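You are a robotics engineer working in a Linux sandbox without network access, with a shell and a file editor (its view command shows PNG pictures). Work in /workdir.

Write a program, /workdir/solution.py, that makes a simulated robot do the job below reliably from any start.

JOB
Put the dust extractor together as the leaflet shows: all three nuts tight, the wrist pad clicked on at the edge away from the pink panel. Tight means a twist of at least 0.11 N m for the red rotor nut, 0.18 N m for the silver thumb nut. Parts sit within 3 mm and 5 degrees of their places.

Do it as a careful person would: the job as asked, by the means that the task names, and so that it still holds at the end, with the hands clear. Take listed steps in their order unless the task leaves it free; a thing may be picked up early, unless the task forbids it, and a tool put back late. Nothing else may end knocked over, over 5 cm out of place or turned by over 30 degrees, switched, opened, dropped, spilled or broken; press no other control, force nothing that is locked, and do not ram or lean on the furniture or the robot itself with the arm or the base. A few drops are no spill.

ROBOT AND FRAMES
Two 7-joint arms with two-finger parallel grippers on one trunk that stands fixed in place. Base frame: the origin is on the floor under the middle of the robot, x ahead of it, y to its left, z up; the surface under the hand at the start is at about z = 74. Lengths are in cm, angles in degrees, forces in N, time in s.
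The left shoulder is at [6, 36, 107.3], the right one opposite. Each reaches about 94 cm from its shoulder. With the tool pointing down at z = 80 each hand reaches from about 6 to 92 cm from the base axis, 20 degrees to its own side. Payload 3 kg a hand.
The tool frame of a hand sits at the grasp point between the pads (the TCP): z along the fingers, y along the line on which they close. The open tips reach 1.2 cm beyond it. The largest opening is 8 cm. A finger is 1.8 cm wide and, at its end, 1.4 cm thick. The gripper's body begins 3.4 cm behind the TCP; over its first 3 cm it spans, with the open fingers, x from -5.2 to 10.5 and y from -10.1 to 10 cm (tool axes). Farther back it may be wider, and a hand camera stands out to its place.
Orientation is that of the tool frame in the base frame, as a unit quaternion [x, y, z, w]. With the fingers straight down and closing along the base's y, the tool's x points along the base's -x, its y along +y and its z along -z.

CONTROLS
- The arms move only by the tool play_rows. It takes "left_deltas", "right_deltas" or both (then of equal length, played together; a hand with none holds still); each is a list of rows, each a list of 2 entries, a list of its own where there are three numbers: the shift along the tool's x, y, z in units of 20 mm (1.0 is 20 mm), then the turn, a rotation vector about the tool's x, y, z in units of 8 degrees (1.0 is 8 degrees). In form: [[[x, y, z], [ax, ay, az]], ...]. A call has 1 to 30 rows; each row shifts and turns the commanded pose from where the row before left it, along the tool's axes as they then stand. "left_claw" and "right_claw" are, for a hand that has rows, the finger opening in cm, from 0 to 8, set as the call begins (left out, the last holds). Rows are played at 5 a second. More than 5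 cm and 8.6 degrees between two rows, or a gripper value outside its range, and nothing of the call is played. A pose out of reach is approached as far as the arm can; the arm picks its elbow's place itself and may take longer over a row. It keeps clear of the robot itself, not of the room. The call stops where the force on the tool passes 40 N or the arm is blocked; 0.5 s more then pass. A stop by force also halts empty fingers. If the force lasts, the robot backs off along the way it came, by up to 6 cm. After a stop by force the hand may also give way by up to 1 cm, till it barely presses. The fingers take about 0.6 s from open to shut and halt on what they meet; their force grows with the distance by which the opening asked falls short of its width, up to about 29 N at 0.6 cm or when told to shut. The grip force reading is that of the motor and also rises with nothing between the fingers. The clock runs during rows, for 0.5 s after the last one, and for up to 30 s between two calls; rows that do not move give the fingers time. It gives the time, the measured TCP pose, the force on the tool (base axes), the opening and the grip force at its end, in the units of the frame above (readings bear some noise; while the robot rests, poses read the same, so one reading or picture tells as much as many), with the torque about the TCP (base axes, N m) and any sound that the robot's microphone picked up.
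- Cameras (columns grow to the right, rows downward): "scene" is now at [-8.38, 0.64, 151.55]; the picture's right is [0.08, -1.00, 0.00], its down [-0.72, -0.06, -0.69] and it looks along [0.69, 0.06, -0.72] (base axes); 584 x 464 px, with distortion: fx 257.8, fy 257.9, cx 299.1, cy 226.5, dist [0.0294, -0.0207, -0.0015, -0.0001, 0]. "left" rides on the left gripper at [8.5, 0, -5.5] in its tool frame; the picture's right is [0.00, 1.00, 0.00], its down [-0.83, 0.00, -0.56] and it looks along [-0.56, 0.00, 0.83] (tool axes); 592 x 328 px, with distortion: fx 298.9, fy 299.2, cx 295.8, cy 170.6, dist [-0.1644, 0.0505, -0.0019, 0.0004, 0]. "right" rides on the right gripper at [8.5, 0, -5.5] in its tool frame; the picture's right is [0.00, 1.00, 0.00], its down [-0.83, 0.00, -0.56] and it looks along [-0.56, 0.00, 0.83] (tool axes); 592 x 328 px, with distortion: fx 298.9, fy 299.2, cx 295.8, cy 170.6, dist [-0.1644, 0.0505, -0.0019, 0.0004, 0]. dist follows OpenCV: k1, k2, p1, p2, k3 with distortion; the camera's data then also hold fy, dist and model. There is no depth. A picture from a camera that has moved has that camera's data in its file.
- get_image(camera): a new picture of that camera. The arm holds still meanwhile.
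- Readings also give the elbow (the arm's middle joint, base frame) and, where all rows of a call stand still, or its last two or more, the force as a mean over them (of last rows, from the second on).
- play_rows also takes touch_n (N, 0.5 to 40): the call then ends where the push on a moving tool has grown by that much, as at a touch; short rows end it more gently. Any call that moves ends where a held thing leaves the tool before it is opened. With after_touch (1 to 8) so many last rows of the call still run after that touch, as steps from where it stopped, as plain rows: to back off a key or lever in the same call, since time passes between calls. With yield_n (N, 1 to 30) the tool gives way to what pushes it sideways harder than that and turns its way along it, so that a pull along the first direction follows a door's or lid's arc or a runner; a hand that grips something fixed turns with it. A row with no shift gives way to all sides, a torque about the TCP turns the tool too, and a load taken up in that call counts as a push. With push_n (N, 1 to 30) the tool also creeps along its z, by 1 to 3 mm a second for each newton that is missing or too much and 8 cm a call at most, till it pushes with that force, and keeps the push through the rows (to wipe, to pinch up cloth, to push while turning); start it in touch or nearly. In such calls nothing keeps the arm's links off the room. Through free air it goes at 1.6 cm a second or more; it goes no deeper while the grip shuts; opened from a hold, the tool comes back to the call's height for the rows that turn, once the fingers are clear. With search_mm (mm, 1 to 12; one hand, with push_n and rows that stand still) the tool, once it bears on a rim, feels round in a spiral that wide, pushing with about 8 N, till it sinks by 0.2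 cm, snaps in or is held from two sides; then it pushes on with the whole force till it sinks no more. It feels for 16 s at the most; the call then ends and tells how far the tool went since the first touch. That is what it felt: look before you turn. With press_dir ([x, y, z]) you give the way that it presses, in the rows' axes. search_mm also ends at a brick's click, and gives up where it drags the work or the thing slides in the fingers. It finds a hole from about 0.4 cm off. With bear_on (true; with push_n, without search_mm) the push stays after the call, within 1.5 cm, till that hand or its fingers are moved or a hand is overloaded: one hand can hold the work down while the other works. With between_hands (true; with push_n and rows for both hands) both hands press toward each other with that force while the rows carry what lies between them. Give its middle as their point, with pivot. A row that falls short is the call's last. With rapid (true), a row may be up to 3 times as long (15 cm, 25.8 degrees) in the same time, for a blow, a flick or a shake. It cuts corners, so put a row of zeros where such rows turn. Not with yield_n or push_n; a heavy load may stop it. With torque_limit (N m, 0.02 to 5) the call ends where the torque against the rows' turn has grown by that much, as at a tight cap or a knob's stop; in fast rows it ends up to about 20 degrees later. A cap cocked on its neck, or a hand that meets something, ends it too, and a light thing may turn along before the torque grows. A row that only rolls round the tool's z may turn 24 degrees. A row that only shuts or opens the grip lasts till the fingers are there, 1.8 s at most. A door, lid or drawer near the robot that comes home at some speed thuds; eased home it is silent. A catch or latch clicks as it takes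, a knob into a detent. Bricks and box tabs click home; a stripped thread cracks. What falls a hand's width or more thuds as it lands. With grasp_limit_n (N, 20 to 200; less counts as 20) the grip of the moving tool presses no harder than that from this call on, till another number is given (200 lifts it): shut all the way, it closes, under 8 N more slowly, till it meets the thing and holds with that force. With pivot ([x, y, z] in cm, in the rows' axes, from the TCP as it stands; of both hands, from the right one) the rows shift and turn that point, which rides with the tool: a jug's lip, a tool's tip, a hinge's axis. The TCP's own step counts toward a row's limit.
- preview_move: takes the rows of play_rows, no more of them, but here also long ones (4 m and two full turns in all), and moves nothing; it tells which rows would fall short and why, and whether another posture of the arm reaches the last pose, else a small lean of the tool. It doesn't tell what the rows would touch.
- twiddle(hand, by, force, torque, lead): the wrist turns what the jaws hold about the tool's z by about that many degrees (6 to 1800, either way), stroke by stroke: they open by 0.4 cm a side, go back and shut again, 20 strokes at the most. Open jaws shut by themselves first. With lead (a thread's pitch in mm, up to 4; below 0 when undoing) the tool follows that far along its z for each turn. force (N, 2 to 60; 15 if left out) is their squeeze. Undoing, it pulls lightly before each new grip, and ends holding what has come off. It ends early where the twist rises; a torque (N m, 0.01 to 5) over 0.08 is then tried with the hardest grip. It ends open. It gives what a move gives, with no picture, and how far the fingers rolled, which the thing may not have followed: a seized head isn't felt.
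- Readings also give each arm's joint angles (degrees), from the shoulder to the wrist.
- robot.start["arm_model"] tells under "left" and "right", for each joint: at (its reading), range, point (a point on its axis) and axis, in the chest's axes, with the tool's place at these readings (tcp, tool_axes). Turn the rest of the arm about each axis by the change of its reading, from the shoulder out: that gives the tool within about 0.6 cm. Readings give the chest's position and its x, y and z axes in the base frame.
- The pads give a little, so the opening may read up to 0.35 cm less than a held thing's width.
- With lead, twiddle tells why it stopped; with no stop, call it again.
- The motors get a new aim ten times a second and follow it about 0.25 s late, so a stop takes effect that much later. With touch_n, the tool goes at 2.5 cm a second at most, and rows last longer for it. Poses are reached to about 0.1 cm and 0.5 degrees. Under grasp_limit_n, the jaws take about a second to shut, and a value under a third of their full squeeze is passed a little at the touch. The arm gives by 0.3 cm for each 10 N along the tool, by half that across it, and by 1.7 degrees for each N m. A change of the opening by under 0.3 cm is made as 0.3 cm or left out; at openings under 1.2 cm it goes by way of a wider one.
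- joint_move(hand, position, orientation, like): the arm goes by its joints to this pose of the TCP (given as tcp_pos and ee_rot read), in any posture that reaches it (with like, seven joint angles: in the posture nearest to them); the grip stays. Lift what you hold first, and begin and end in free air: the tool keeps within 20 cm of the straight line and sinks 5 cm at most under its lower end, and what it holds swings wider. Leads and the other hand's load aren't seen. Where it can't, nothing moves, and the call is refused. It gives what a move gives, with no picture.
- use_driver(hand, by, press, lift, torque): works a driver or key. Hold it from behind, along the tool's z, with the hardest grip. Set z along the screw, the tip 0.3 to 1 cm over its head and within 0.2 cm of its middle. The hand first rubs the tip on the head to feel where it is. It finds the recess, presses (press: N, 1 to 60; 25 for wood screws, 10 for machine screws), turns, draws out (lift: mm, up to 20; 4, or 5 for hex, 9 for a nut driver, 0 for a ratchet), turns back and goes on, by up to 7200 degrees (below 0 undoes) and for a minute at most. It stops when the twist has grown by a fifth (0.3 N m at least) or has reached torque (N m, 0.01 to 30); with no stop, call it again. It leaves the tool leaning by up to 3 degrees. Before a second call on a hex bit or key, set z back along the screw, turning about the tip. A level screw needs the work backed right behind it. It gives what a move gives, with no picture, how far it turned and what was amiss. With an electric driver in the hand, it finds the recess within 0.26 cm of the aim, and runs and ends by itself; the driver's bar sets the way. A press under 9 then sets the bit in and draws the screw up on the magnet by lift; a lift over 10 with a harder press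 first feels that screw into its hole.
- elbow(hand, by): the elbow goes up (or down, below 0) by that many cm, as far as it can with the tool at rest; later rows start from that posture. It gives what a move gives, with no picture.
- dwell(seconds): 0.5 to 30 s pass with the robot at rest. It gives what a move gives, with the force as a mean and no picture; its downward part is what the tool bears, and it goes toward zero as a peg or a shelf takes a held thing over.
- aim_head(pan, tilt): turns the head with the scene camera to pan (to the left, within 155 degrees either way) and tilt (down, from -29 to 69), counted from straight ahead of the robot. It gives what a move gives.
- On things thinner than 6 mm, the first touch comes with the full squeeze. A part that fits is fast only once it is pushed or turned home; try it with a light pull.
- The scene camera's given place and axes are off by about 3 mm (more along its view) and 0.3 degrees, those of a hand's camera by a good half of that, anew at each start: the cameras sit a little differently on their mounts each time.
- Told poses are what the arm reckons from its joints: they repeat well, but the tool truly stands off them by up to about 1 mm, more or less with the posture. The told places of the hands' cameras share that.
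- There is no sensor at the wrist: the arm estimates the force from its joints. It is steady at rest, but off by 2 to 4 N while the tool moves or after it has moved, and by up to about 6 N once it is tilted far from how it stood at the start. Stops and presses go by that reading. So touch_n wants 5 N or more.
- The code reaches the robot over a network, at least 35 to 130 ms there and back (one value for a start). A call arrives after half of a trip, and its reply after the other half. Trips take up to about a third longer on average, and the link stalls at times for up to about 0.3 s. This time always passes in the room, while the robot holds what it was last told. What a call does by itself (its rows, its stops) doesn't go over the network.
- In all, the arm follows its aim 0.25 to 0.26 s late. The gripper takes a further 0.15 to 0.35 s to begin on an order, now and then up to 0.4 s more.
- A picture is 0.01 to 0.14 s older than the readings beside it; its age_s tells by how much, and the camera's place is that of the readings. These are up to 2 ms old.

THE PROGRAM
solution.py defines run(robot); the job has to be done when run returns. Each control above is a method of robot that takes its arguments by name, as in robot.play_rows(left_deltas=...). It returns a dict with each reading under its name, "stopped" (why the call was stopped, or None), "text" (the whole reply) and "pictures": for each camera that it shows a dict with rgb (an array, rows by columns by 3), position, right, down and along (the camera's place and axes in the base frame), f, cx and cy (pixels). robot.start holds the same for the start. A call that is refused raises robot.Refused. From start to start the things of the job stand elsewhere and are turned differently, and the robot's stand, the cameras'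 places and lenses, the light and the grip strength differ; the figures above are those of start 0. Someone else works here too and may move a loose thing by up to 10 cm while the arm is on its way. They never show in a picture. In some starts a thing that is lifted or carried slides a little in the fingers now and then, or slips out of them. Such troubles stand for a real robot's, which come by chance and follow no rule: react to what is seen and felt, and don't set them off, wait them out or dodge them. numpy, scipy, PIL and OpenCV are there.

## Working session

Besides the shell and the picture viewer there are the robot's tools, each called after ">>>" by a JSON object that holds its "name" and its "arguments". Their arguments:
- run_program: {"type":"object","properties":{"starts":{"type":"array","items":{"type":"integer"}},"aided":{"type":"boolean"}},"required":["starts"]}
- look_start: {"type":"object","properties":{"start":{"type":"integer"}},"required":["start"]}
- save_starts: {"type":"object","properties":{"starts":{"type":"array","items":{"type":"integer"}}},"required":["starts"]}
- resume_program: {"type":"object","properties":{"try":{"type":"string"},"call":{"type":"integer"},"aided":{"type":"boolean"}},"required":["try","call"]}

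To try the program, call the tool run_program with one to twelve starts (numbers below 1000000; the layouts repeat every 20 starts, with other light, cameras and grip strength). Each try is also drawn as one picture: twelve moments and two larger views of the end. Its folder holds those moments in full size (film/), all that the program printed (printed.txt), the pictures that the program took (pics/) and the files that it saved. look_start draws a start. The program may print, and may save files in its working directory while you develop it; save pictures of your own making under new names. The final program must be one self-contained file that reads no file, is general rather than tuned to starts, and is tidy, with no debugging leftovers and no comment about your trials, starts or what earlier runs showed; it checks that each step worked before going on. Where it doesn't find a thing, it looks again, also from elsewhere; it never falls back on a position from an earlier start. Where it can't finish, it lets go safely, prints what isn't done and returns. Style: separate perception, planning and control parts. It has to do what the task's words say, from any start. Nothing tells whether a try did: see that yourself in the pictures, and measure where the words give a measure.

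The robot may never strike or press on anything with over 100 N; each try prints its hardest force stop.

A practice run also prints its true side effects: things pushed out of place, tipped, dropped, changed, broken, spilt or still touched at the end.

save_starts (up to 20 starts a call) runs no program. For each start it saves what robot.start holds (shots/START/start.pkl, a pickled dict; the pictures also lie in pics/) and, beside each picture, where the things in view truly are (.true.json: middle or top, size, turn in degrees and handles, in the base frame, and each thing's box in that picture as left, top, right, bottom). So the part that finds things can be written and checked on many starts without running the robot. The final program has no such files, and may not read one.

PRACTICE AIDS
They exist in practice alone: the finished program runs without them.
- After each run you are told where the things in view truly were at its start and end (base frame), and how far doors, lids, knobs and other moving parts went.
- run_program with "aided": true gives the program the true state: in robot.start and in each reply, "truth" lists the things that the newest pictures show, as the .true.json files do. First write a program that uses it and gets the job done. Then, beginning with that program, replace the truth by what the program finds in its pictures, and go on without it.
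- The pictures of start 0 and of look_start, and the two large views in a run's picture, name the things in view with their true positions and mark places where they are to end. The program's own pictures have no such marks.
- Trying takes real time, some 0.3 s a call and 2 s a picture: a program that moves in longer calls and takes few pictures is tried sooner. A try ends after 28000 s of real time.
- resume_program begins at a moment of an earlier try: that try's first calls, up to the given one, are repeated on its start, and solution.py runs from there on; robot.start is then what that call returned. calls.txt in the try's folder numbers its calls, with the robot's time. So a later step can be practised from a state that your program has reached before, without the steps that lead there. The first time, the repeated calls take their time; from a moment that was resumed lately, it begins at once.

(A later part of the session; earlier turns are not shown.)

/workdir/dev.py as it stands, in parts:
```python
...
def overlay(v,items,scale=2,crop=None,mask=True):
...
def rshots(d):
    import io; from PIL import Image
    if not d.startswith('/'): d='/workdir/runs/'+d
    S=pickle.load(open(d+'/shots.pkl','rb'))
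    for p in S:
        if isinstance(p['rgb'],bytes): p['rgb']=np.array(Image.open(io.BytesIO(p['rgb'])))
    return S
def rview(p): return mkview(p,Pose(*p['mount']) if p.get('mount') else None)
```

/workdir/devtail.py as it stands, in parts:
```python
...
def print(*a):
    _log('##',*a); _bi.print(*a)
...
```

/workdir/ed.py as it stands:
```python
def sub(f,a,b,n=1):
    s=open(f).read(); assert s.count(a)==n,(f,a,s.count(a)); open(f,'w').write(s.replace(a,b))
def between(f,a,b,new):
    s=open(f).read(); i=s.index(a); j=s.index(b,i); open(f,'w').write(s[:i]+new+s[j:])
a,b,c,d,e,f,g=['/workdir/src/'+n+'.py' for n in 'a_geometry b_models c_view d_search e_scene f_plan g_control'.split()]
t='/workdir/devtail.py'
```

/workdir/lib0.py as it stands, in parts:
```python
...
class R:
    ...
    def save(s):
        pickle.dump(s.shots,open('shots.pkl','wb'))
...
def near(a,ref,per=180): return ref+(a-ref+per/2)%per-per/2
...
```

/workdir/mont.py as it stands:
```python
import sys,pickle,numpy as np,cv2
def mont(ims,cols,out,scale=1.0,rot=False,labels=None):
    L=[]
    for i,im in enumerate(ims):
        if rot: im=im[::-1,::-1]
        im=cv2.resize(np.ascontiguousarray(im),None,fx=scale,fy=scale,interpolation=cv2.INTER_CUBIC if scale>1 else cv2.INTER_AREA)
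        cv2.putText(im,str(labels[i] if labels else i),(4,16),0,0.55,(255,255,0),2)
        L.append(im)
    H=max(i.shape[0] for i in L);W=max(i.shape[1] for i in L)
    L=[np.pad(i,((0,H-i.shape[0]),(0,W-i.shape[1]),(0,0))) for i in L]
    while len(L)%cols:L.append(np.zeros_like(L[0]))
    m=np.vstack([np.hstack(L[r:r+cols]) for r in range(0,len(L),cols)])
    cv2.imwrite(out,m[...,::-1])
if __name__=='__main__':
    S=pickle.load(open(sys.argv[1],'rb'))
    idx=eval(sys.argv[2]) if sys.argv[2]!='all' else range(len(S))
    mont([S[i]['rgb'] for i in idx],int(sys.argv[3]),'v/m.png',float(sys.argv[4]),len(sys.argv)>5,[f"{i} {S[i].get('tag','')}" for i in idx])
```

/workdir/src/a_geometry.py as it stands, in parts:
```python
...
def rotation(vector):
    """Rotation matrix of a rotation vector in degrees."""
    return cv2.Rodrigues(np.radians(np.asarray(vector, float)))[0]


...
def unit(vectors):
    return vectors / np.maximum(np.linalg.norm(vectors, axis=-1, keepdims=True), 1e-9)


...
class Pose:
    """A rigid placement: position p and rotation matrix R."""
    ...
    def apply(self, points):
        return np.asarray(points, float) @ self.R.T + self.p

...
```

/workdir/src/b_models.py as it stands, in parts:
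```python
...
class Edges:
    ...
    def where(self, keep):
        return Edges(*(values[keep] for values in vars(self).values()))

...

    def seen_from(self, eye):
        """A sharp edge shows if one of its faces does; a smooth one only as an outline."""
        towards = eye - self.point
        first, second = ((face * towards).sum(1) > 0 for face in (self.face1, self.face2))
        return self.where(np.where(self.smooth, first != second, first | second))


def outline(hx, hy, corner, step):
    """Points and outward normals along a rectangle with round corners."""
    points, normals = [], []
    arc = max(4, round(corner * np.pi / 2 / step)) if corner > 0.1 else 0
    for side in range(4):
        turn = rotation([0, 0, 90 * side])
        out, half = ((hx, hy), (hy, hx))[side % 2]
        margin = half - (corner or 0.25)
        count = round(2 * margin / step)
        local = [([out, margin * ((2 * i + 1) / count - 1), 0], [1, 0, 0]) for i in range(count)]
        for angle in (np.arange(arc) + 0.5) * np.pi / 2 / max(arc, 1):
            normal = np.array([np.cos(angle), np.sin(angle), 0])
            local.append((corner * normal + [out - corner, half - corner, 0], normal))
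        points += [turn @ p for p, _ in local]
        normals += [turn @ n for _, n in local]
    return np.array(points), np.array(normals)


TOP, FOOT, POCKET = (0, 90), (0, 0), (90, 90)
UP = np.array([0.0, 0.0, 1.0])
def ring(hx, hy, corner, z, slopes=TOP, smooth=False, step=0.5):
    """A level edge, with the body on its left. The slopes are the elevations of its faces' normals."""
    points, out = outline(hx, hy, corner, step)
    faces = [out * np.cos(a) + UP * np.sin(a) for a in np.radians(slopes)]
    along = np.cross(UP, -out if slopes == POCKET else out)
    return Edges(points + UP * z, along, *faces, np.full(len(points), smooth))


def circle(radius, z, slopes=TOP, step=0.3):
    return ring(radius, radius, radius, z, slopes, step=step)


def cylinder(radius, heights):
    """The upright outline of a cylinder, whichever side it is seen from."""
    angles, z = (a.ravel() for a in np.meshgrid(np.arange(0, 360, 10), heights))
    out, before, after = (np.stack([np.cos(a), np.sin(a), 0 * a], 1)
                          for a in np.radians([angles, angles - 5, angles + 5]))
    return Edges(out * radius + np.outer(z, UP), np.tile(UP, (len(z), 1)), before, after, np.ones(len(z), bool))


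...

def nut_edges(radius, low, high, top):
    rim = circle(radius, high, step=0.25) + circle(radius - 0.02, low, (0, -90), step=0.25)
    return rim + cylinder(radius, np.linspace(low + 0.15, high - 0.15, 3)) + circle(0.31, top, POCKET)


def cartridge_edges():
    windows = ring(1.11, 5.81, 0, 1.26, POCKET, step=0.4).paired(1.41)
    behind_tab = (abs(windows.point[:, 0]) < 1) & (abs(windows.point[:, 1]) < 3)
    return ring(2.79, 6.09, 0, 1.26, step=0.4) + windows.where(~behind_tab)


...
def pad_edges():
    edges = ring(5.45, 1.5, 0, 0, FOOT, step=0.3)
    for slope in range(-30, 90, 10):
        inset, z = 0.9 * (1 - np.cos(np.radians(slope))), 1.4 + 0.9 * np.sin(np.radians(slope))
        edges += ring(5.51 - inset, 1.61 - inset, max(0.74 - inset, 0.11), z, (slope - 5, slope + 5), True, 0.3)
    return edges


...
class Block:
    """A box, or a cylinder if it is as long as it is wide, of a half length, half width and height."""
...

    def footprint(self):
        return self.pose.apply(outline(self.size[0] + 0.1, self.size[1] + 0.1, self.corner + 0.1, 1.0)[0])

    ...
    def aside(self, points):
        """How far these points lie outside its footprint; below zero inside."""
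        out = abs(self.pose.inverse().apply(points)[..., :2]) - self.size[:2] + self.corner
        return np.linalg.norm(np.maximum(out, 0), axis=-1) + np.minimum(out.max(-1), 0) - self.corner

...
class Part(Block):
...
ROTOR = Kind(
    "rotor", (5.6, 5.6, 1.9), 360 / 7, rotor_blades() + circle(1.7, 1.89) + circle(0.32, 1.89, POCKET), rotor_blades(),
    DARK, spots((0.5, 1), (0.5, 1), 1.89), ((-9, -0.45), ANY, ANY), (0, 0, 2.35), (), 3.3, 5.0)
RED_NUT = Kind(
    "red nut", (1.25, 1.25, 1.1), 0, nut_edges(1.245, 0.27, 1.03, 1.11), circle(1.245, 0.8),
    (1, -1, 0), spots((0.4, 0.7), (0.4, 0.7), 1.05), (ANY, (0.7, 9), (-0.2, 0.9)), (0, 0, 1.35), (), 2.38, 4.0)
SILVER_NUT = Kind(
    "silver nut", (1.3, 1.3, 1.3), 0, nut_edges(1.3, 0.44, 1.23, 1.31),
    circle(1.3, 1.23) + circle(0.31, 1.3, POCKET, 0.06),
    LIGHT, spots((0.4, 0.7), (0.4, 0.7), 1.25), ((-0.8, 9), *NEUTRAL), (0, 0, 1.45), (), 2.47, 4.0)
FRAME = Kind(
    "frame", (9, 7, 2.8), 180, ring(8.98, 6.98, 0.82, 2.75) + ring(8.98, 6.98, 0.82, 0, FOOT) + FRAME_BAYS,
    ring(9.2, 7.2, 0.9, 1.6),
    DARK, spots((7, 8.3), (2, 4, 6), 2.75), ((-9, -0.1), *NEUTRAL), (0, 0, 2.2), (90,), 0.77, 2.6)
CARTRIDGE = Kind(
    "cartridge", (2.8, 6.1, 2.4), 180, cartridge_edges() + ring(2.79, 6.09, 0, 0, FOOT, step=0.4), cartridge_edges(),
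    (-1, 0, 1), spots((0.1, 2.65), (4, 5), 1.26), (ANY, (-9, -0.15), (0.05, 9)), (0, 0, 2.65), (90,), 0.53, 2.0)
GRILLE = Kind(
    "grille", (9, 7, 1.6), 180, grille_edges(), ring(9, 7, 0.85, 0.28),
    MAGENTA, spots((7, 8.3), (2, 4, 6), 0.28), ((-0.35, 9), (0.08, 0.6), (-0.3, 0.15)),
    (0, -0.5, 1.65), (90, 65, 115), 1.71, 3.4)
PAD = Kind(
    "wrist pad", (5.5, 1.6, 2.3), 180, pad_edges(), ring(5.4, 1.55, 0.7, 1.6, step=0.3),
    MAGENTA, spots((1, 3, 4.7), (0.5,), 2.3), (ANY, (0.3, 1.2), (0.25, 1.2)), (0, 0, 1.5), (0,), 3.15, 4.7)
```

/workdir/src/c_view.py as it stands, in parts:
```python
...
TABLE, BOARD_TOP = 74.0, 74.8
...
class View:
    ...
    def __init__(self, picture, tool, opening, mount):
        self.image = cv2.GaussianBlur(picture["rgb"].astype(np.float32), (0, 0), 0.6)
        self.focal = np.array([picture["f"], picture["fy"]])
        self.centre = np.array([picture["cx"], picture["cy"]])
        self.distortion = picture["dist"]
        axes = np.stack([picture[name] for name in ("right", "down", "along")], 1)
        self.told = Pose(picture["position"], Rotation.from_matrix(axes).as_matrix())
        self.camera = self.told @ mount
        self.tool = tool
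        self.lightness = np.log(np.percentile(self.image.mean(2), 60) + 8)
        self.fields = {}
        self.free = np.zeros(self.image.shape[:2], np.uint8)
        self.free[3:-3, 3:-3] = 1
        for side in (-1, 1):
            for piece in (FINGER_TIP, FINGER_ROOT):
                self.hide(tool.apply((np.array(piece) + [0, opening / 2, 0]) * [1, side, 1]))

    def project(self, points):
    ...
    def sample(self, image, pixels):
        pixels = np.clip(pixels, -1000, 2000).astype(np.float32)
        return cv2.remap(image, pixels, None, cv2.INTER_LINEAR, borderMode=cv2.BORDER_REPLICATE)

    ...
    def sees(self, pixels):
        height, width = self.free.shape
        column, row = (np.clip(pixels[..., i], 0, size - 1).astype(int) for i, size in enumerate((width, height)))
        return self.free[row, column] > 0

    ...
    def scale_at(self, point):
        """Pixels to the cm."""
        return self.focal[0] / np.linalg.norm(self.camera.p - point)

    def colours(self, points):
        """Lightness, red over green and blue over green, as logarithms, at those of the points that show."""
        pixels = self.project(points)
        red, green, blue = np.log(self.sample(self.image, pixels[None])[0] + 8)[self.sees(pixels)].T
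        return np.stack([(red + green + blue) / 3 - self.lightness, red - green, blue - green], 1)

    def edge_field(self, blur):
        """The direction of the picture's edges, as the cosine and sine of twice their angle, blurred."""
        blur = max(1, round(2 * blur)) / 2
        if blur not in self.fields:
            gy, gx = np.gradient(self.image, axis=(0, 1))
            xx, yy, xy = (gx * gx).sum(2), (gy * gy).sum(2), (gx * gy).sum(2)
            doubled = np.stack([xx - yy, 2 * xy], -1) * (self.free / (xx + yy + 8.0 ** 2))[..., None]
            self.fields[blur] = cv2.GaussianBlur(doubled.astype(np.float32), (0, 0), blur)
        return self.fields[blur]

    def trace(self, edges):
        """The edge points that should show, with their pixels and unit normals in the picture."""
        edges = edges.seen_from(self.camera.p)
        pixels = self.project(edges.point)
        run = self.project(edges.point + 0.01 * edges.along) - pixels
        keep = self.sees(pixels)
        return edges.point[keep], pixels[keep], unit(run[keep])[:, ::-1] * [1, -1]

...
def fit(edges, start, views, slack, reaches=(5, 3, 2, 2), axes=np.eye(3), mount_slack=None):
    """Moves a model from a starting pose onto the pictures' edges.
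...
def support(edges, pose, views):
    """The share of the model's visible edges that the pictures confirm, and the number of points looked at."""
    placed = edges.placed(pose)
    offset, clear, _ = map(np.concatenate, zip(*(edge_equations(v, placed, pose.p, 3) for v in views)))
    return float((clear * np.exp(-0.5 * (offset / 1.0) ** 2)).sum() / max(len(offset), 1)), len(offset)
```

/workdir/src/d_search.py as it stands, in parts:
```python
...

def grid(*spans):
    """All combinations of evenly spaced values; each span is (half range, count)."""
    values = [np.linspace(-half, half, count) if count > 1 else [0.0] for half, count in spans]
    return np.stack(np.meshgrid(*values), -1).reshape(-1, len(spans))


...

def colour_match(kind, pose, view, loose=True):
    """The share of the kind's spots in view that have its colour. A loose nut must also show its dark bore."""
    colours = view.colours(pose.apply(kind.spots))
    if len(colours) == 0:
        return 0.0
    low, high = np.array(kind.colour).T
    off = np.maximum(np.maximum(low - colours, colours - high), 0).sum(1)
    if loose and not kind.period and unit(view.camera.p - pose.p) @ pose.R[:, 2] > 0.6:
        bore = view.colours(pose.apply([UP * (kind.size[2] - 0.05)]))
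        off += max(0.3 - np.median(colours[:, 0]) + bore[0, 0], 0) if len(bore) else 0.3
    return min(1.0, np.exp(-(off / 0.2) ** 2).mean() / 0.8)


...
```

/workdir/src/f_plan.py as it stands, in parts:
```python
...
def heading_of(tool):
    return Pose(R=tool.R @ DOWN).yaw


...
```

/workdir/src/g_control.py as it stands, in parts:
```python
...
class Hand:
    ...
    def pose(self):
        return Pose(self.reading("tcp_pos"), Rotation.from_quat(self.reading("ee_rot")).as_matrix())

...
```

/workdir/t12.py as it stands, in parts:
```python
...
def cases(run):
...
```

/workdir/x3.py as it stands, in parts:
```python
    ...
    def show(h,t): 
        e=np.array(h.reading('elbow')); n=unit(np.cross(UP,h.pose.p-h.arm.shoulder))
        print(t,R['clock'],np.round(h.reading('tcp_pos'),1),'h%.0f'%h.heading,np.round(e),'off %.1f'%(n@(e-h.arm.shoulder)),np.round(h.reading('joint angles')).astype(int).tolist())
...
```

```bash
cd /workdir && mkdir -p old && cp -r src old/src_v1 && cat > /tmp/p.py <<'E'
from ed import *
between(b,'    def seen_from(self, eye):','def outline(','''    def thinned(self, count):
        return self.where(slice(None, None, len(self.point) // count + 1))

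    def shown_to(self, eyes):
        """A sharp edge shows if one of its faces does; a smooth one only as an outline."""
        first, second = (eyes @ face.T > (face * self.point).sum(1) for face in (self.face1, self.face2))
        return np.where(self.smooth, first != second, first | second)


''')
sub(b,'TOP, FOOT, POCKET = (0, 90), (0, 0), (90, 90)','TOP, SIDE, FOOT, POCKET, BELOW = (0, 90), (0, 0), (0, -90), (90, 90), (-90, -90)')
sub(b,'-out if slopes == POCKET else out','-out if slopes in (POCKET, BELOW) else out')
between(b,'def nut_edges(','def cartridge_edges','''def bore(height, step):
    return circle(0.31, height, POCKET, step) + circle(0.31, 0, BELOW, step)


def nut_edges(radius, low, high, top):
    rim = circle(radius, high, step=0.25) + circle(radius - 0.02, low, FOOT, step=0.25)
    return rim + cylinder(radius, np.linspace(low + 0.15, high - 0.15, 3)) + bore(top, 0.3) + circle(0.8, 0, BELOW)


''')
sub(b,'circle(1.3, 1.23) + circle(0.31, 1.3, POCKET, 0.06),','circle(1.3, 1.23) + bore(1.3, 0.06),')
sub(b,'    edges = ring(5.45, 1.5, 0, 0, FOOT, step=0.3)\n','    edges = ring(5.45, 1.5, 0, 0, FOOT, step=0.3) + ring(5.45, 1.5, 0, 0.85, SIDE, step=0.6)\n')
sub(c,'edges = edges.seen_from(self.camera.p)','edges = edges.where(edges.shown_to(self.camera.p))')
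between(c,'    def colours(self, points):','    def edge_field(self','''    def colours(self, points):
        """The colours at those of the points that show."""
        pixels = self.project(points)
        return self.sample(self.colour, pixels[None])[0][self.sees(pixels)]

    def likeness(self, kind):
        """Two pictures: how well each pixel has the kind's colour (0 to 1), and its tint."""
        if kind not in self.fields:
            low, high = np.float32(kind.colour).T
            off = np.maximum(np.maximum(low - self.colour, self.colour - high), 0).sum(-1)
            self.fields[kind] = np.exp(-(off / 0.2) ** 2), np.log(self.image + 8) @ np.float32(kind.tint)
        return self.fields[kind]

''')
sub(c,'''        self.lightness = np.log(np.percentile(self.image.mean(2), 60) + 8)
''','''        red, green, blue = np.log(self.image + 8).transpose(2, 0, 1)
        lightness = (red + green + blue) / 3 - np.log(np.percentile(self.image.mean(2), 60) + 8)
        self.colour = np.float32(np.stack([lightness, red - green, blue - green], -1))
''')
s=open(d).read()
scan=s[s.index('def grid('):s.index('def colour_match(')]
open(d,'w').write('\n\n'+scan+'''def colour_match(kind, pose, view):
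    """The share of the kind's spots in view that have its colour."""
    pixels = view.project(pose.apply(kind.spots))
    matches = view.sample(view.likeness(kind)[0], pixels[None])[0][view.sees(pixels)]
    return min(1.0, matches.sum() / max(0.8 * len(matches), 1))


def bore_match(nut, view):
    """How clearly the end of a nut that faces the camera shows a dark bore, from 0 to 1."""
    facing = unit(view.camera.p - nut.centre) @ nut.pose.R[:, 2]
    end = UP * nut.size[2] * (facing > 0)
    middle, around = (view.colours(nut.pose.apply(circle(radius, 0).point + end))[:, 0] for radius in (0.11, 0.62))
    if abs(facing) < 0.25 or min(len(middle), len(around)) < 10:
        return 0.0
    return np.clip((np.percentile(around, 10) - middle.mean()) / 0.25, 0, 1)


def merit(part, views):
    """How sure it is that a part lies as given, from 0 to 1, going by the two best views."""
    merits = []
    for view in views:
        share, points = support(part.kind.edges, part.pose, [view])
        merits.append(share * colour_match(part.kind, part.pose, view) * min(1.0, points / 30))
    bored = max(bore_match(part, view) for view in views) if part.kind is SILVER_NUT else 1
    return np.mean(sorted(merits)[-2:]) * bored


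def rate(kind, turns, places, view, blur):
    """A rough merit of many poses at once, which forgives errors of about blur."""
    eyes = np.einsum("nij,ni->nj", turns, view.camera.p - places)
    colour, tint = view.likeness(kind)

    def pixels_of(points):
        return view.project((turns @ np.transpose(points)).transpose(0, 2, 1) + places[:, None])

    def mean(values, pixels, shown):
        seen = view.sees(pixels) & shown
        return (values * seen).sum(1) / (0.7 * seen.sum(1) + 0.3 * shown.sum(1) + 1)

    pixels = pixels_of(kind.spots)
    score = 0.5 * mean(view.sample(colour, pixels), pixels, np.ones(pixels.shape[:2], bool))
    contour = kind.contour.thinned(32)
    inner, outer = (pixels_of(contour.point + side * blur * np.cross(UP, contour.along)) for side in (1, -1))
    contrast = np.tanh((view.sample(tint, inner) - view.sample(tint, outer)) / 0.15)
    score += min(1, 2 * blur) * mean(contrast, outer, contour.shown_to(eyes))
    if blur < 0.13 * kind.size[1] + 0.1:
        edges = kind.edges.thinned(90)
        pixels = pixels_of(edges.point)
        x, y = unit(pixels_of(edges.point + 0.05 * edges.along) - pixels).transpose(2, 0, 1)
        field = view.sample(view.edge_field(0.5 * blur * view.scale_at(places.mean(0))), pixels)
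        score += 2 * mean(field[..., 0] * (y * y - x * x) - field[..., 1] * 2 * x * y, pixels, edges.shown_to(eyes))
    return score


class Search:
    """Finds a part in any attitude: many random guesses are rated, and the best are improved by ever finer kicks."""

    def __init__(self, kind, views, area, floors):
        """area holds the least and the greatest x and y, floors the least and the greatest height of its foot."""
        self.kind, self.views, self.area, self.floors = kind, views, np.array(area), floors
        self.middle = UP * kind.size[2] / 2
        self.random = np.random.default_rng(0)

    def depth(self, turns):
        """How far the lowest point lies under the middle."""
        return Block(self.kind.size, Pose()).extent(turns[:, 2])

    def guesses(self, count):
        random, (low, high) = self.random, self.floors
        steepest = random.choice([0, 60, 180 if self.kind.size[1] < 3 else 30], count)
        angles = random.random((count, 3)) * np.c_[np.full(count, 360), steepest, np.full(count, 360)]
        turns = Rotation.from_euler("ZYZ", angles, degrees=True).as_matrix()
        foot = low + random.random(count) * random.choice([min(high - low, 1), high - low], count)
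        return turns, np.c_[random.uniform(*self.area, (count, 2)), foot + self.depth(turns)]

    def rate(self, turns, centres, blur):
        places, foot = centres - turns @ self.middle, centres[:, 2] - self.depth(turns)
        batches = [slice(start, start + 2000) for start in range(0, len(turns), 2000)]
        scores = sum(np.concatenate([rate(self.kind, turns[batch], places[batch], view, blur) for batch in batches])
                     for view in self.views)
        return scores - np.maximum(abs(foot - np.clip(foot, *self.floors)) - 0.3, 0)

    def improve(self, turns, centres, blur, brood=24):
        kicks = self.random.normal(0, blur, (len(turns), brood, 6)) * self.random.uniform(0.2, 1, (len(turns), brood, 1))
        kicks[:, 0] = 0
        centres = (centres[:, None] + kicks[..., :3]).reshape(-1, 3)
        turns = Rotation.from_rotvec(kicks[..., 3:].reshape(-1, 3) / (0.6 * self.kind.radius)).as_matrix() @ turns.repeat(brood, 0)
        scores = self.rate(turns, centres, blur).reshape(-1, brood)
        best = scores.argmax(1) + brood * np.arange(len(scores))
        return turns[best], centres[best], scores.max(1)

    def sightings(self):
        """The best poses found, as merit and part, best first."""
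        blur = min(1.5, 0.35 * self.kind.size[1])
        turns, centres = self.guesses(int(np.clip(np.prod(self.area[1] - self.area[0]) * 120 / blur, 1e5, 4e5)))
        scores = self.rate(turns, centres, blur)
        for keep, blur in zip((600, 300, 150, 80, 40, 20), np.geomspace(blur, 0.1 + 0.008 * self.kind.size[1], 6)):
            order = np.argsort(-scores)[:10 * keep]
            _, first, group = np.unique(np.round(centres[order, :2] / self.kind.size[1]), True, True, axis=0)
            crowded = np.array([np.sum(group[:i] == group[i]) for i in range(len(order))]) >= keep / 6
            order = order[~crowded][:keep]
            turns, centres = turns[order], centres[order]
            for _ in range(3):
                turns, centres, scores = self.improve(turns, centres, blur)
        starts = [Pose(centre - turn @ self.middle, turn) for turn, centre in zip(turns, centres)]
        parts = [Part(self.kind, fit(self.kind.edges, start, self.views, (0.5, 0.5, 0.5, 5, 5, 5), (4, 3, 2, 2))) for start in starts]
        return sorted(((merit(part, self.views), part) for part in parts), key=lambda entry: -entry[0])


LIKELY = 0.4


def distinct(sightings):
    """The sightings, as merit and part, best first and without repeats of one part."""
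    kept = []
    for sighting in sorted(sightings, key=lambda entry: -entry[0]):
        if all(other.aside(sighting[1].centre) > 0.3 for _, other in kept):
            kept.append(sighting)
    return kept
''')
sub(b,'''    def footprint(self):''','''    def extent(self, directions):
        """How far it reaches from its middle along these directions of its own."""
        half = np.array([self.size[0] - self.corner, self.size[1] - self.corner, self.size[2] / 2])
        return abs(directions) @ half + self.corner * np.linalg.norm(directions[..., :2], axis=-1)

    def footprint(self):''')
E
python3 /tmp/p.py; cat > t14.py <<'E'
from t12 import *
import time,os
KINDS={k.name:k for k in (ROTOR,RED_NUT,SILVER_NUT,FRAME,CARTRIDGE,GRILLE,PAD)}
NM={'red nut':'red rotor nut','silver nut':'silver thumb nut'}
def allcases():
    if os.path.exists('cases.pkl'): return pickle.load(open('cases.pkl','rb'))
    C=cases('022')
    def add(d,kind,idx): S=rshots(d); C.append(dict(start=d,kind=kind,dist='real',shots=[S[i] for i in idx],res=''))
    add('024_start10','frame',(28,29,30))
    for d in ('024_start3','024_start11'):
        S=rshots(d); idx=[i for i,p in enumerate(S) if p['tag']=='locate silver nut']
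        add(d,'silver nut',idx[:2]); add(d,'silver nut',idx[2:4])
    pickle.dump(C,open('cases.pkl','wb')); return C
def truth(c,near):
    T=[t for p in c['shots'] for t in p['truth'] if t['name'].endswith(NM.get(c['kind'],c['kind']))]
    return min(T,key=lambda t:np.linalg.norm(np.array(t['centre'][:2])-near[:2])) if T else None
def target(V):
    return np.mean([v.tool.p+rotation([0,0,heading_of(v.tool)])@[0.45*15-4,0,-15] for v in V],0)
if __name__=='__main__':
    C=allcases(); ims=[]
    for n,c in enumerate(C):
        k=KINDS[c['kind']]
        if (sys.argv[1:] and str(n) not in sys.argv): continue
        V=[rview(p) for p in c['shots']]; cen=target(V); t0=time.time()
        r=distinct(Search(k,V,[cen[:2]-11,cen[:2]+11],(TABLE,83.5 if len(V)>2 else 76)).sightings())
        print(n,k.name,'%.1fs'%(time.time()-t0),end=' ')
        for m,p in r[:3]:
            t=truth(c,p.centre); err=np.linalg.norm(p.centre-t['centre'])
            print('| %.2f'%m,'t%.0f'%p.pose.tilt,'T%d e%.1f'%(t['tilt'],err) if err<1.5 else 'FALSE%s'%np.round(p.centre),end=' ')
        print()
        ims.append(overlay(V[1],[(k.edges,r[0][1].pose)],1,mask=False)[:,100:-100])
    while len(ims)%4: ims.append(ims[0]*0)
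    Image.fromarray(np.vstack([np.hstack(ims[i:i+4]) for i in range(0,len(ims),4)])).save('v/a.png')
E
rm cases.pkl; python3 t14.py | grep -v "seated directly"
```

```text
0 rotor 2.9s | 0.76 t0 T0 e0.1 | 0.18 t11 FALSE[68. 27. 85.] | 0.13 t1 FALSE[74. 25. 75.] 
1 red nut 3.2s | 0.83 t1 T0 e0.2 | 0.21 t17 FALSE[66. 17. 79.] | 0.20 t16 FALSE[64. 13. 80.] 
2 frame 4.1s | 0.85 t0 T0 e0.1 | 0.28 t3 FALSE[61. 15. 78.] | 0.18 t13 FALSE[65.  5. 78.] 
3 frame 4.1s | 0.83 t0 T0 e0.1 | 0.43 t1 FALSE[64. 23. 76.] 
4 frame 4.2s | 0.73 t30 T30 e0.1 
5 grille 3.7s | 0.83 t21 T21 e0.2 | 0.53 t40 FALSE[ 84. -17.  82.] 
6 grille 3.9s | 0.84 t15 T15 e0.1 | 0.52 t41 FALSE[79. -9. 84.] 
7 cartridge 3.2s | 0.89 t0 T0 e0.1 | 0.35 t2 FALSE[61. -8. 82.] | 0.34 t61 FALSE[ 71. -13.  80.] 
8 wrist pad 3.2s | 0.71 t5 T0 e0.1 
9 grille 3.9s | 0.80 t22 T22 e0.1 | 0.36 t37 FALSE[85. -7. 84.] 
10 grille 3.9s | 0.78 t23 T23 e0.1 | 0.60 t36 FALSE[87. -4. 81.] | 0.20 t13 FALSE[74. -3. 83.] 
11 grille 3.8s | 0.81 t8 T8 e0.0 
12 red nut 2.8s | 0.81 t16 T171 e0.2 | 0.16 t124 FALSE[65. -1. 81.] | 0.13 t29 FALSE[68. -5. 84.] 
13 cartridge 3.1s | 0.88 t0 T0 e0.1 | 0.87 t0 T0 e0.0 | 0.47 t2 FALSE[ 58. -31.  76.] 
14 cartridge 3.1s | 0.77 t7 T8 e0.4 | 0.70 t19 T19 e0.1 | 0.24 t127 FALSE[76. -4. 81.] 
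15 silver nut 3.4s | 0.77 t7 T0 e0.2 | 0.53 t109 FALSE[66. -3. 81.] | 0.15 t109 FALSE[65. -4. 82.] 
16 silver nut 3.2s | 0.72 t3 T0 e0.1 | 0.57 t118 FALSE[66. -5. 81.] | 0.48 t108 FALSE[64. -6. 84.] 
17 wrist pad 3.0s | 0.63 t123 T90 e0.5 | 0.35 t153 FALSE[ 58. -17.  77.] 
18 rotor 2.8s | 0.74 t3 T3 e0.1 | 0.27 t51 FALSE[70.  3. 78.] 
19 rotor 2.8s | 0.79 t0 T0 e0.1 | 0.26 t49 FALSE[70.  0. 79.] 
20 red nut 2.8s | 0.86 t23 T20 e0.1 
21 frame 4.0s | 0.80 t12 T12 e0.1 
22 frame 3.9s | 0.80 t12 T12 e0.1 | 0.17 t4 FALSE[68. -5. 76.] 
23 silver nut 2.3s | 0.81 t2 T0 e0.0 | 0.56 t56 T51 e0.2 
24 silver nut 2.2s | 0.00 t79 FALSE[62.  5. 77.] | 0.00 t79 FALSE[54.  5. 77.] | 0.00 t105 FALSE[66.  4. 76.] 
25 silver nut 2.3s | 0.77 t1 T0 e0.1 | 0.61 t47 T47 e0.1 
26 silver nut 2.2s | 0.00 t141 FALSE[91. 10. 77.] | 0.00 t52 FALSE[92.  6. 76.] | 0.00 t50 FALSE[92.  4. 77.] 
```

```bash
cd /workdir && grep -m2 board runs/024_start8/log.txt; for d in 022_start10 022_start15 022_start0 022_start14; do grep -B4 -m1 "came down" runs/$d/log.txt | cut -c1-130 | grep "c[0-9]" | head -2;  grep -B12 -m1 "came down" runs/$d/log.txt | grep approach | tail -1; grep "track_level housing" runs/$d/log.txt | tail -1; done; python3 - <<'E'
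from dev import *
from PIL import Image
S=rshots('024_start8')
Image.fromarray(np.hstack([S[i]['rgb'][::-1,::-1] for i in (31,33)])).save('v/a.png')
E
```

```text
  53.2   board [11.6 16.7  0.8] (50.31 30.08 74.00 y88.5 t0.0)
  53.2   board [12.6 16.6  0.8] (50.98 -22.93 74.00 y88.5 t0.0)
 136.4       c85 r 2 {'claw': 4.0} p [66.68, -1.76, 83.03] h48.0 F [0.6, 0.6, -0.4] Mz -0.03 w 4.0 0.1 j7 -1.3 ey -30.11 
 137.6       c86 r 3  p [66.75, -1.74, 79.83] h48.0 F [0.4, -0.5, 2.5] Mz -0.07 w 4.0 0.0 j7 -0.8 ey -29.6 
 135.2   approach (66.77 -1.70 76.23 y-1.6 t9.4) T[66.7 -1.9 76.1 y-51 t171] heading 48
 281.5    track_level housing (68.22 -4.27 74.02 y64.8 t0.0) 0.91 n221 moved 0.11 T[68.2 -4.3 74.0 y65 t0] 
 274.7    track_level housing (67.73 -3.52 74.06 y-67.0 t0.0) 0.84 n280 moved 0.16 T[67.7 -3.4 74.0 y-67 t0] 
 207.3    track_level housing (73.47 1.42 74.02 y-1.0 t0.0) 0.91 n217 moved 0.02 T[73.5 1.5 74.0 y-1 t0] 
 195.0       c132 r 2 {'claw': 4.0} p [66.97, -4.37, 83.19] h22.3 F [0.4, -0.5, 0.4] Mz -0.07 w 4.03 0.0 j7 24.7 ey -32.41 
 196.1       c133 r 3  p [66.93, -4.26, 79.79] h22.3 F [-0.5, 0.0, -0.5] Mz 0.02 w 4.03 0.0 j7 25.5 ey -31.79 
 193.9   approach (67.13 -4.23 76.32 y1.8 t23.9) T[67.0 -4.4 75.8 y179 t20] heading 22
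 334.6    track_level housing (68.90 -6.95 74.02 y169.0 t0.0) 0.88 n220 moved 0.01 T[69.0 -7.0 74.0 y169 t0] 
```

View /workdir/v/a.png

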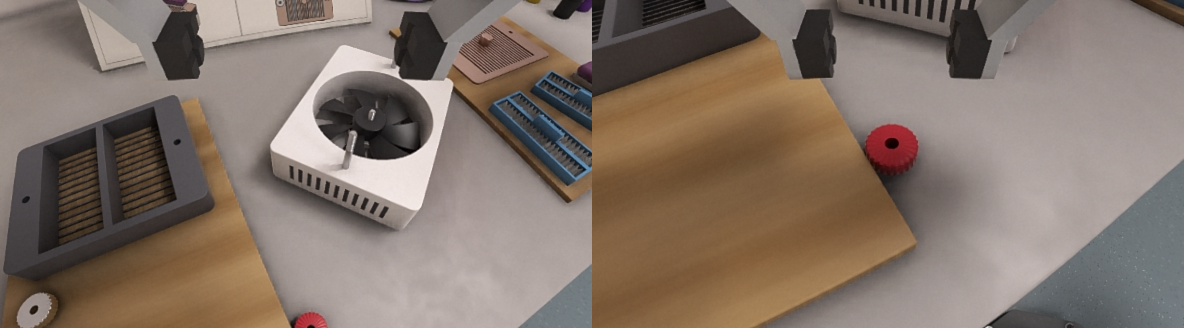

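```bash
cd /workdir && ls && wc -l src/*.py && cat mk && cat src/a_*.py src/b_*.py
```

```text
L
L2
cases.pkl
data
dev.py
devtail.py
ed.py
geo.py
h1.py
lib0.py
mk
mont.py
mounts.pkl
o1.txt
o2.txt
old
pics
runs
shots
shp.py
solution.py
src
start0
t1.py
t10.py
t11.py
t12.py
t13.py
t14.py
t15.py
t16.py
t2.py
t3.py
t4.py
t5.py
t6.py
t7.py
t8.py
t9.py
tab.py
v
x1.py
x2.py
x3.py
   82 src/a_geometry.py
  230 src/b_models.py
  161 src/c_view.py
  148 src/d_search.py
  108 src/e_scene.py
  284 src/f_plan.py
  539 src/g_control.py
 1552 total
#!/bin/bash
cd /workdir; cat src/[a-g]_*.py > solution.py; [ "$1" = final ] || cat devtail.py >> solution.py; [ -f "$1" ] && cat $1 >> solution.py; python3 -m pyflakes solution.py 2>/dev/null; python3 -c "import solution"
"""Assembles the dust extractor with two arms and their hand cameras.

The file has five parts: geometry, the parts' models, perception, planning and
control. Lengths are in cm, angles in degrees, forces in N and twists in N m.
"""
import itertools
import re
from dataclasses import dataclass

import cv2
import numpy as np
from scipy import ndimage
from scipy.spatial.transform import Rotation


# ----------------------------------------------------------------------------
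# Geometry
# ----------------------------------------------------------------------------

def rotation(vector):
    """Rotation matrix of a rotation vector in degrees."""
    return cv2.Rodrigues(np.radians(np.asarray(vector, float)))[0]


def rotation_vector(matrix):
    return Rotation.from_matrix(matrix).as_rotvec(degrees=True)


def nearest_angle(angle, reference=0.0, period=360.0):
    """The angle, give or take whole periods, that lies nearest the reference."""
    return reference + (angle - reference + period / 2) % period - period / 2


def unit(vectors):
    return vectors / np.maximum(np.linalg.norm(vectors, axis=-1, keepdims=True), 1e-9)


def beyond(vector, length):
    """What is left of a vector when that length is taken off it."""
    return unit(vector) * max(np.linalg.norm(vector) - length, 0)


class Pose:
    """A rigid placement: position p and rotation matrix R."""

    def __init__(self, p=(0, 0, 0), R=np.eye(3)):
        self.p = np.array(p, float)
        self.R = np.array(R, float)

    @staticmethod
    def level(p, yaw=0.0):
        return Pose(p, rotation([0, 0, yaw]))

    def __matmul__(self, other):
        return Pose(self.apply(other.p), self.R @ other.R)

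    def apply(self, points):
        return np.asarray(points, float) @ self.R.T + self.p

    def inverse(self):
        return Pose(-self.R.T @ self.p, self.R.T)

    def shifted(self, by):
        return Pose(self.p + by, self.R)

    def raised(self, by):
        return self.shifted([0, 0, by])

    def gap(self, other):
        """Distance to another pose, seen from above."""
        return np.linalg.norm((self.p - other.p)[:2])

    @property
    def yaw(self):
        return np.degrees(np.arctan2(self.R[1, 0] - self.R[0, 1], self.R[0, 0] + self.R[1, 1]))

    @property
    def tilt(self):
        return np.degrees(np.arccos(np.clip(self.R[2, 2], -1, 1)))


HALF_TURN = Pose.level((0, 0, 0), 180)

# ----------------------------------------------------------------------------
# Models of the parts. A part's origin is the middle of its underside.
# ----------------------------------------------------------------------------

@dataclass
class Edges:
    """Points on a body's edges, each with its direction and its two faces' normals."""
    point: np.ndarray
    along: np.ndarray
    face1: np.ndarray
    face2: np.ndarray
    smooth: np.ndarray

    def __add__(self, other):
        return Edges(*(np.concatenate(pair) for pair in zip(vars(self).values(), vars(other).values())))

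    def where(self, keep):
        return Edges(*(values[keep] for values in vars(self).values()))

    def placed(self, pose):
        directions = (values @ pose.R.T for values in (self.along, self.face1, self.face2))
        return Edges(pose.apply(self.point), *directions, self.smooth)

    def at(self, x=0.0, y=0.0, z=0.0):
        return self.placed(Pose((x, y, z)))

    def paired(self, x, y=0.0):
        return self.at(x, y) + self.at(-x, y)

    def thinned(self, count):
        return self.where(slice(None, None, len(self.point) // count + 1))

    def shown_to(self, eyes):
        """A sharp edge shows if one of its faces does; a smooth one only as an outline."""
        first, second = (eyes @ face.T > (face * self.point).sum(1) for face in (self.face1, self.face2))
        return np.where(self.smooth, first != second, first | second)


def outline(hx, hy, corner, step):
    """Points and outward normals along a rectangle with round corners."""
    points, normals = [], []
    arc = max(4, round(corner * np.pi / 2 / step)) if corner > 0.1 else 0
    for side in range(4):
        turn = rotation([0, 0, 90 * side])
        out, half = ((hx, hy), (hy, hx))[side % 2]
        margin = half - (corner or 0.25)
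        count = round(2 * margin / step)
        local = [([out, margin * ((2 * i + 1) / count - 1), 0], [1, 0, 0]) for i in range(count)]
        for angle in (np.arange(arc) + 0.5) * np.pi / 2 / max(arc, 1):
            normal = np.array([np.cos(angle), np.sin(angle), 0])
            local.append((corner * normal + [out - corner, half - corner, 0], normal))
        points += [turn @ p for p, _ in local]
        normals += [turn @ n for _, n in local]
    return np.array(points), np.array(normals)


TOP, SIDE, FOOT, POCKET, BELOW = (0, 90), (0, 0), (0, -90), (90, 90), (-90, -90)
UP = np.array([0.0, 0.0, 1.0])


def ring(hx, hy, corner, z, slopes=TOP, smooth=False, step=0.5):
    """A level edge, with the body on its left. The slopes are the elevations of its faces' normals."""
    points, out = outline(hx, hy, corner, step)
    faces = [out * np.cos(a) + UP * np.sin(a) for a in np.radians(slopes)]
    along = np.cross(UP, -out if slopes in (POCKET, BELOW) else out)
    return Edges(points + UP * z, along, *faces, np.full(len(points), smooth))


def circle(radius, z, slopes=TOP, step=0.3):
    return ring(radius, radius, radius, z, slopes, step=step)


def cylinder(radius, heights):
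    """The upright outline of a cylinder, whichever side it is seen from."""
    angles, z = (a.ravel() for a in np.meshgrid(np.arange(0, 360, 10), heights))
    out, before, after = (np.stack([np.cos(a), np.sin(a), 0 * a], 1)
                          for a in np.radians([angles, angles - 5, angles + 5]))
    return Edges(out * radius + np.outer(z, UP), np.tile(UP, (len(z), 1)), before, after, np.ones(len(z), bool))


def curve(points):
    """A free edge through these points."""
    points = np.asarray(points, float)
    up = np.tile(UP, (len(points) - 1, 1))
    return Edges((points[1:] + points[:-1]) / 2, unit(np.diff(points, axis=0)), up, up, np.zeros(len(up), bool))


def rotor_blades():
    def polar(radius, angle, z):
        return np.stack(np.broadcast_arrays(radius * np.cos(np.radians(angle)), radius * np.sin(np.radians(angle)), z), 1)

    out = np.linspace(0.25, 1, 7)
    radius, sweep = 1.7 + 3.9 * out, -11.9 + 13.8 * out
    across = np.linspace(0, 1, 8)
    blade = (curve(polar(radius, sweep, 0.12))
             + curve(polar(5.6, sweep[-1] + 34.8 * across, 0.13 + 0.88 * across))
             + curve(polar(radius, sweep + 35, 0.93 + 0.08 * out)[::-1]))
    return sum((blade.placed(Pose.level((0, 0, 0), 360 / 7 * k)) for k in range(1, 7)), blade)


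def bore(height, step):
    return circle(0.31, height, POCKET, step) + circle(0.31, 0, BELOW, step)


def nut_edges(radius, low, high, top):
    rim = circle(radius, high, step=0.25) + circle(radius - 0.02, low, FOOT, step=0.25)
    return rim + cylinder(radius, np.linspace(low + 0.15, high - 0.15, 3)) + bore(top, 0.3) + circle(0.8, 0, BELOW)


def cartridge_edges():
    windows = ring(1.11, 5.81, 0, 1.26, POCKET, step=0.4).paired(1.41)
    behind_tab = (abs(windows.point[:, 0]) < 1) & (abs(windows.point[:, 1]) < 3)
    return ring(2.79, 6.09, 0, 1.26, step=0.4) + windows.where(~behind_tab)


def grille_edges():
    slots = ring(5.99, 4.7, 0, 0.28, POCKET).at(0, -1.3)
    return (ring(9, 7, 0.85, 0.28) + slots.where(abs(slots.along[:, 1]) > 0.9) + circle(0.33, 0.28, POCKET).paired(STUD_X)
            + circle(0.87, 1.52).at(0, -0.5))


def pad_edges():
    edges = ring(5.45, 1.5, 0, 0, FOOT, step=0.3) + ring(5.45, 1.5, 0, 0.85, SIDE, step=0.6)
    for slope in range(-30, 90, 10):
        inset, z = 0.9 * (1 - np.cos(np.radians(slope))), 1.4 + 0.9 * np.sin(np.radians(slope))
        edges += ring(5.51 - inset, 1.61 - inset, max(0.74 - inset, 0.11), z, (slope - 5, slope + 5), True, 0.3)
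    return edges


@dataclass(eq=False)
class Kind:
    """What a kind of part looks like and how it is held."""
    name: str
    size: tuple            # half length, half width and height
    period: float          # the turn after which its edges look the same; 0 if it is round
    edges: Edges           # all edges worth fitting
    contour: Edges         # the edges across which its tint falls off
    tint: tuple            # weights of log red, green and blue that set it off from its surroundings
    spots: list            # points that have its colour
    colour: tuple          # the ranges of lightness, red over green and blue over green at these points
    grip: tuple            # where the TCP holds it
    headings: tuple        # the hand's headings on it, give or take half a turn; none if any will do
    width: float           # the opening that reads when it is held
    opening: float         # the opening with which the fingers come and go

    @property
    def radius(self):
        return self.size[0] if self.size[0] == self.size[1] else np.hypot(*self.size[:2])


class Block:
    """A box, or a cylinder if it is as long as it is wide, of a half length, half width and height."""

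    def __init__(self, size, pose):
        self.size, self.pose = size, pose
        self.corner = size[0] if size[0] == size[1] else 0.7

    @property
    def centre(self):
        return self.pose.apply(UP * self.size[2] / 2)

    def extent(self, directions):
        """How far it reaches from its middle along these directions of its own."""
        half = np.array([self.size[0] - self.corner, self.size[1] - self.corner, self.size[2] / 2])
        return abs(directions) @ half + self.corner * np.linalg.norm(directions[..., :2], axis=-1)

    def footprint(self):
        return self.pose.apply(outline(self.size[0] + 0.1, self.size[1] + 0.1, self.corner + 0.1, 1.0)[0])

    def hull(self):
        foot = self.footprint()
        return np.vstack([foot, foot + self.pose.R[:, 2] * self.size[2]])

    def aside(self, points):
        """How far these points lie outside its footprint; below zero inside."""
        out = abs(self.pose.inverse().apply(points)[..., :2]) - self.size[:2] + self.corner
        return np.linalg.norm(np.maximum(out, 0), axis=-1) + np.minimum(out.max(-1), 0) - self.corner

    def distance(self, points):
        return np.maximum(self.aside(points), self.pose.inverse().apply(points)[..., 2] - self.size[2])


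class Part(Block):
    def __init__(self, kind, pose):
        super().__init__(kind.size, pose)
        self.kind = kind

    def levelled(self):
        return Part(self.kind, Pose.level(self.centre - UP * self.size[2] / 2, self.pose.yaw))


def spots(xs, ys, z):
    return [(x * i, y * j, z) for x in xs for y in ys for i in (-1, 1) for j in (-1, 1)]


STUD_X = 7.6
LIGHT, DARK, MAGENTA = (0, 0, 1), (-1, 0, 0.4), (1, -2, 1)
ANY, NEUTRAL = (-9, 9), ((-0.25, 0.3), (-0.3, 0.25))
HOUSING_TOP = ring(9, 7, 0.88, 4.53) + circle(6.05, 4.53, POCKET, 0.5)
HOUSING_SIDES = ring(9, 7, 0.88, 0.26, FOOT) + cylinder(0.3, np.arange(5.2, 9, 0.4)).paired(STUD_X)
FRAME_BAYS = ring(2.91, 6.2, 0, 2.75, POCKET).paired(3.31) + circle(0.35, 2.75, POCKET).paired(STUD_X)

HOUSING = Kind(
    "housing", (9, 7, 9.3), 180, HOUSING_TOP + HOUSING_SIDES, HOUSING_TOP,
    LIGHT, spots((5.5, 7.5), (4, 6), 4.53), ((-0.2, 9), *NEUTRAL), (0, 0, 4.2), (), 0.55, 2.5)
ROTOR = Kind(
    "rotor", (5.6, 5.6, 1.9), 360 / 7, rotor_blades() + circle(1.7, 1.89) + circle(0.32, 1.89, POCKET), rotor_blades(),
    DARK, spots((0.5, 1), (0.5, 1), 1.89), ((-9, -0.45), ANY, ANY), (0, 0, 2.35), (), 3.3, 5.0)
RED_NUT = Kind(
    "red nut", (1.25, 1.25, 1.1), 0, nut_edges(1.245, 0.27, 1.03, 1.11), circle(1.245, 0.8),
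    (1, -1, 0), spots((0.4, 0.7), (0.4, 0.7), 1.05), (ANY, (0.7, 9), (-0.2, 0.9)), (0, 0, 1.35), (), 2.38, 4.0)
SILVER_NUT = Kind(
    "silver nut", (1.3, 1.3, 1.3), 0, nut_edges(1.3, 0.44, 1.23, 1.31),
    circle(1.3, 1.23) + bore(1.3, 0.06),
    LIGHT, spots((0.4, 0.7), (0.4, 0.7), 1.25), ((-0.8, 9), *NEUTRAL), (0, 0, 1.45), (), 2.47, 4.0)
FRAME = Kind(
    "frame", (9, 7, 2.8), 180, ring(8.98, 6.98, 0.82, 2.75) + ring(8.98, 6.98, 0.82, 0, FOOT) + FRAME_BAYS,
    ring(9.2, 7.2, 0.9, 1.6),
    DARK, spots((7, 8.3), (2, 4, 6), 2.75), ((-9, -0.1), *NEUTRAL), (0, 0, 2.2), (90,), 0.77, 2.6)
CARTRIDGE = Kind(
    "cartridge", (2.8, 6.1, 2.4), 180, cartridge_edges() + ring(2.79, 6.09, 0, 0, FOOT, step=0.4), cartridge_edges(),
    (-1, 0, 1), spots((0.1, 2.65), (4, 5), 1.26), (ANY, (-9, -0.15), (0.05, 9)), (0, 0, 2.65), (90,), 0.53, 2.0)
GRILLE = Kind(
    "grille", (9, 7, 1.6), 180, grille_edges(), ring(9, 7, 0.85, 0.28),
    MAGENTA, spots((7, 8.3), (2, 4, 6), 0.28), ((-0.35, 9), (0.08, 0.6), (-0.3, 0.15)),
    (0, -0.5, 1.65), (90, 65, 115), 1.71, 3.4)
PAD = Kind(
    "wrist pad", (5.5, 1.6, 2.3), 180, pad_edges(), ring(5.4, 1.55, 0.7, 1.6, step=0.3),
    MAGENTA, spots((1, 3, 4.7), (0.5,), 2.3), (ANY, (0.3, 1.2), (0.25, 1.2)), (0, 0, 1.5), (0,), 3.15, 4.7)
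```

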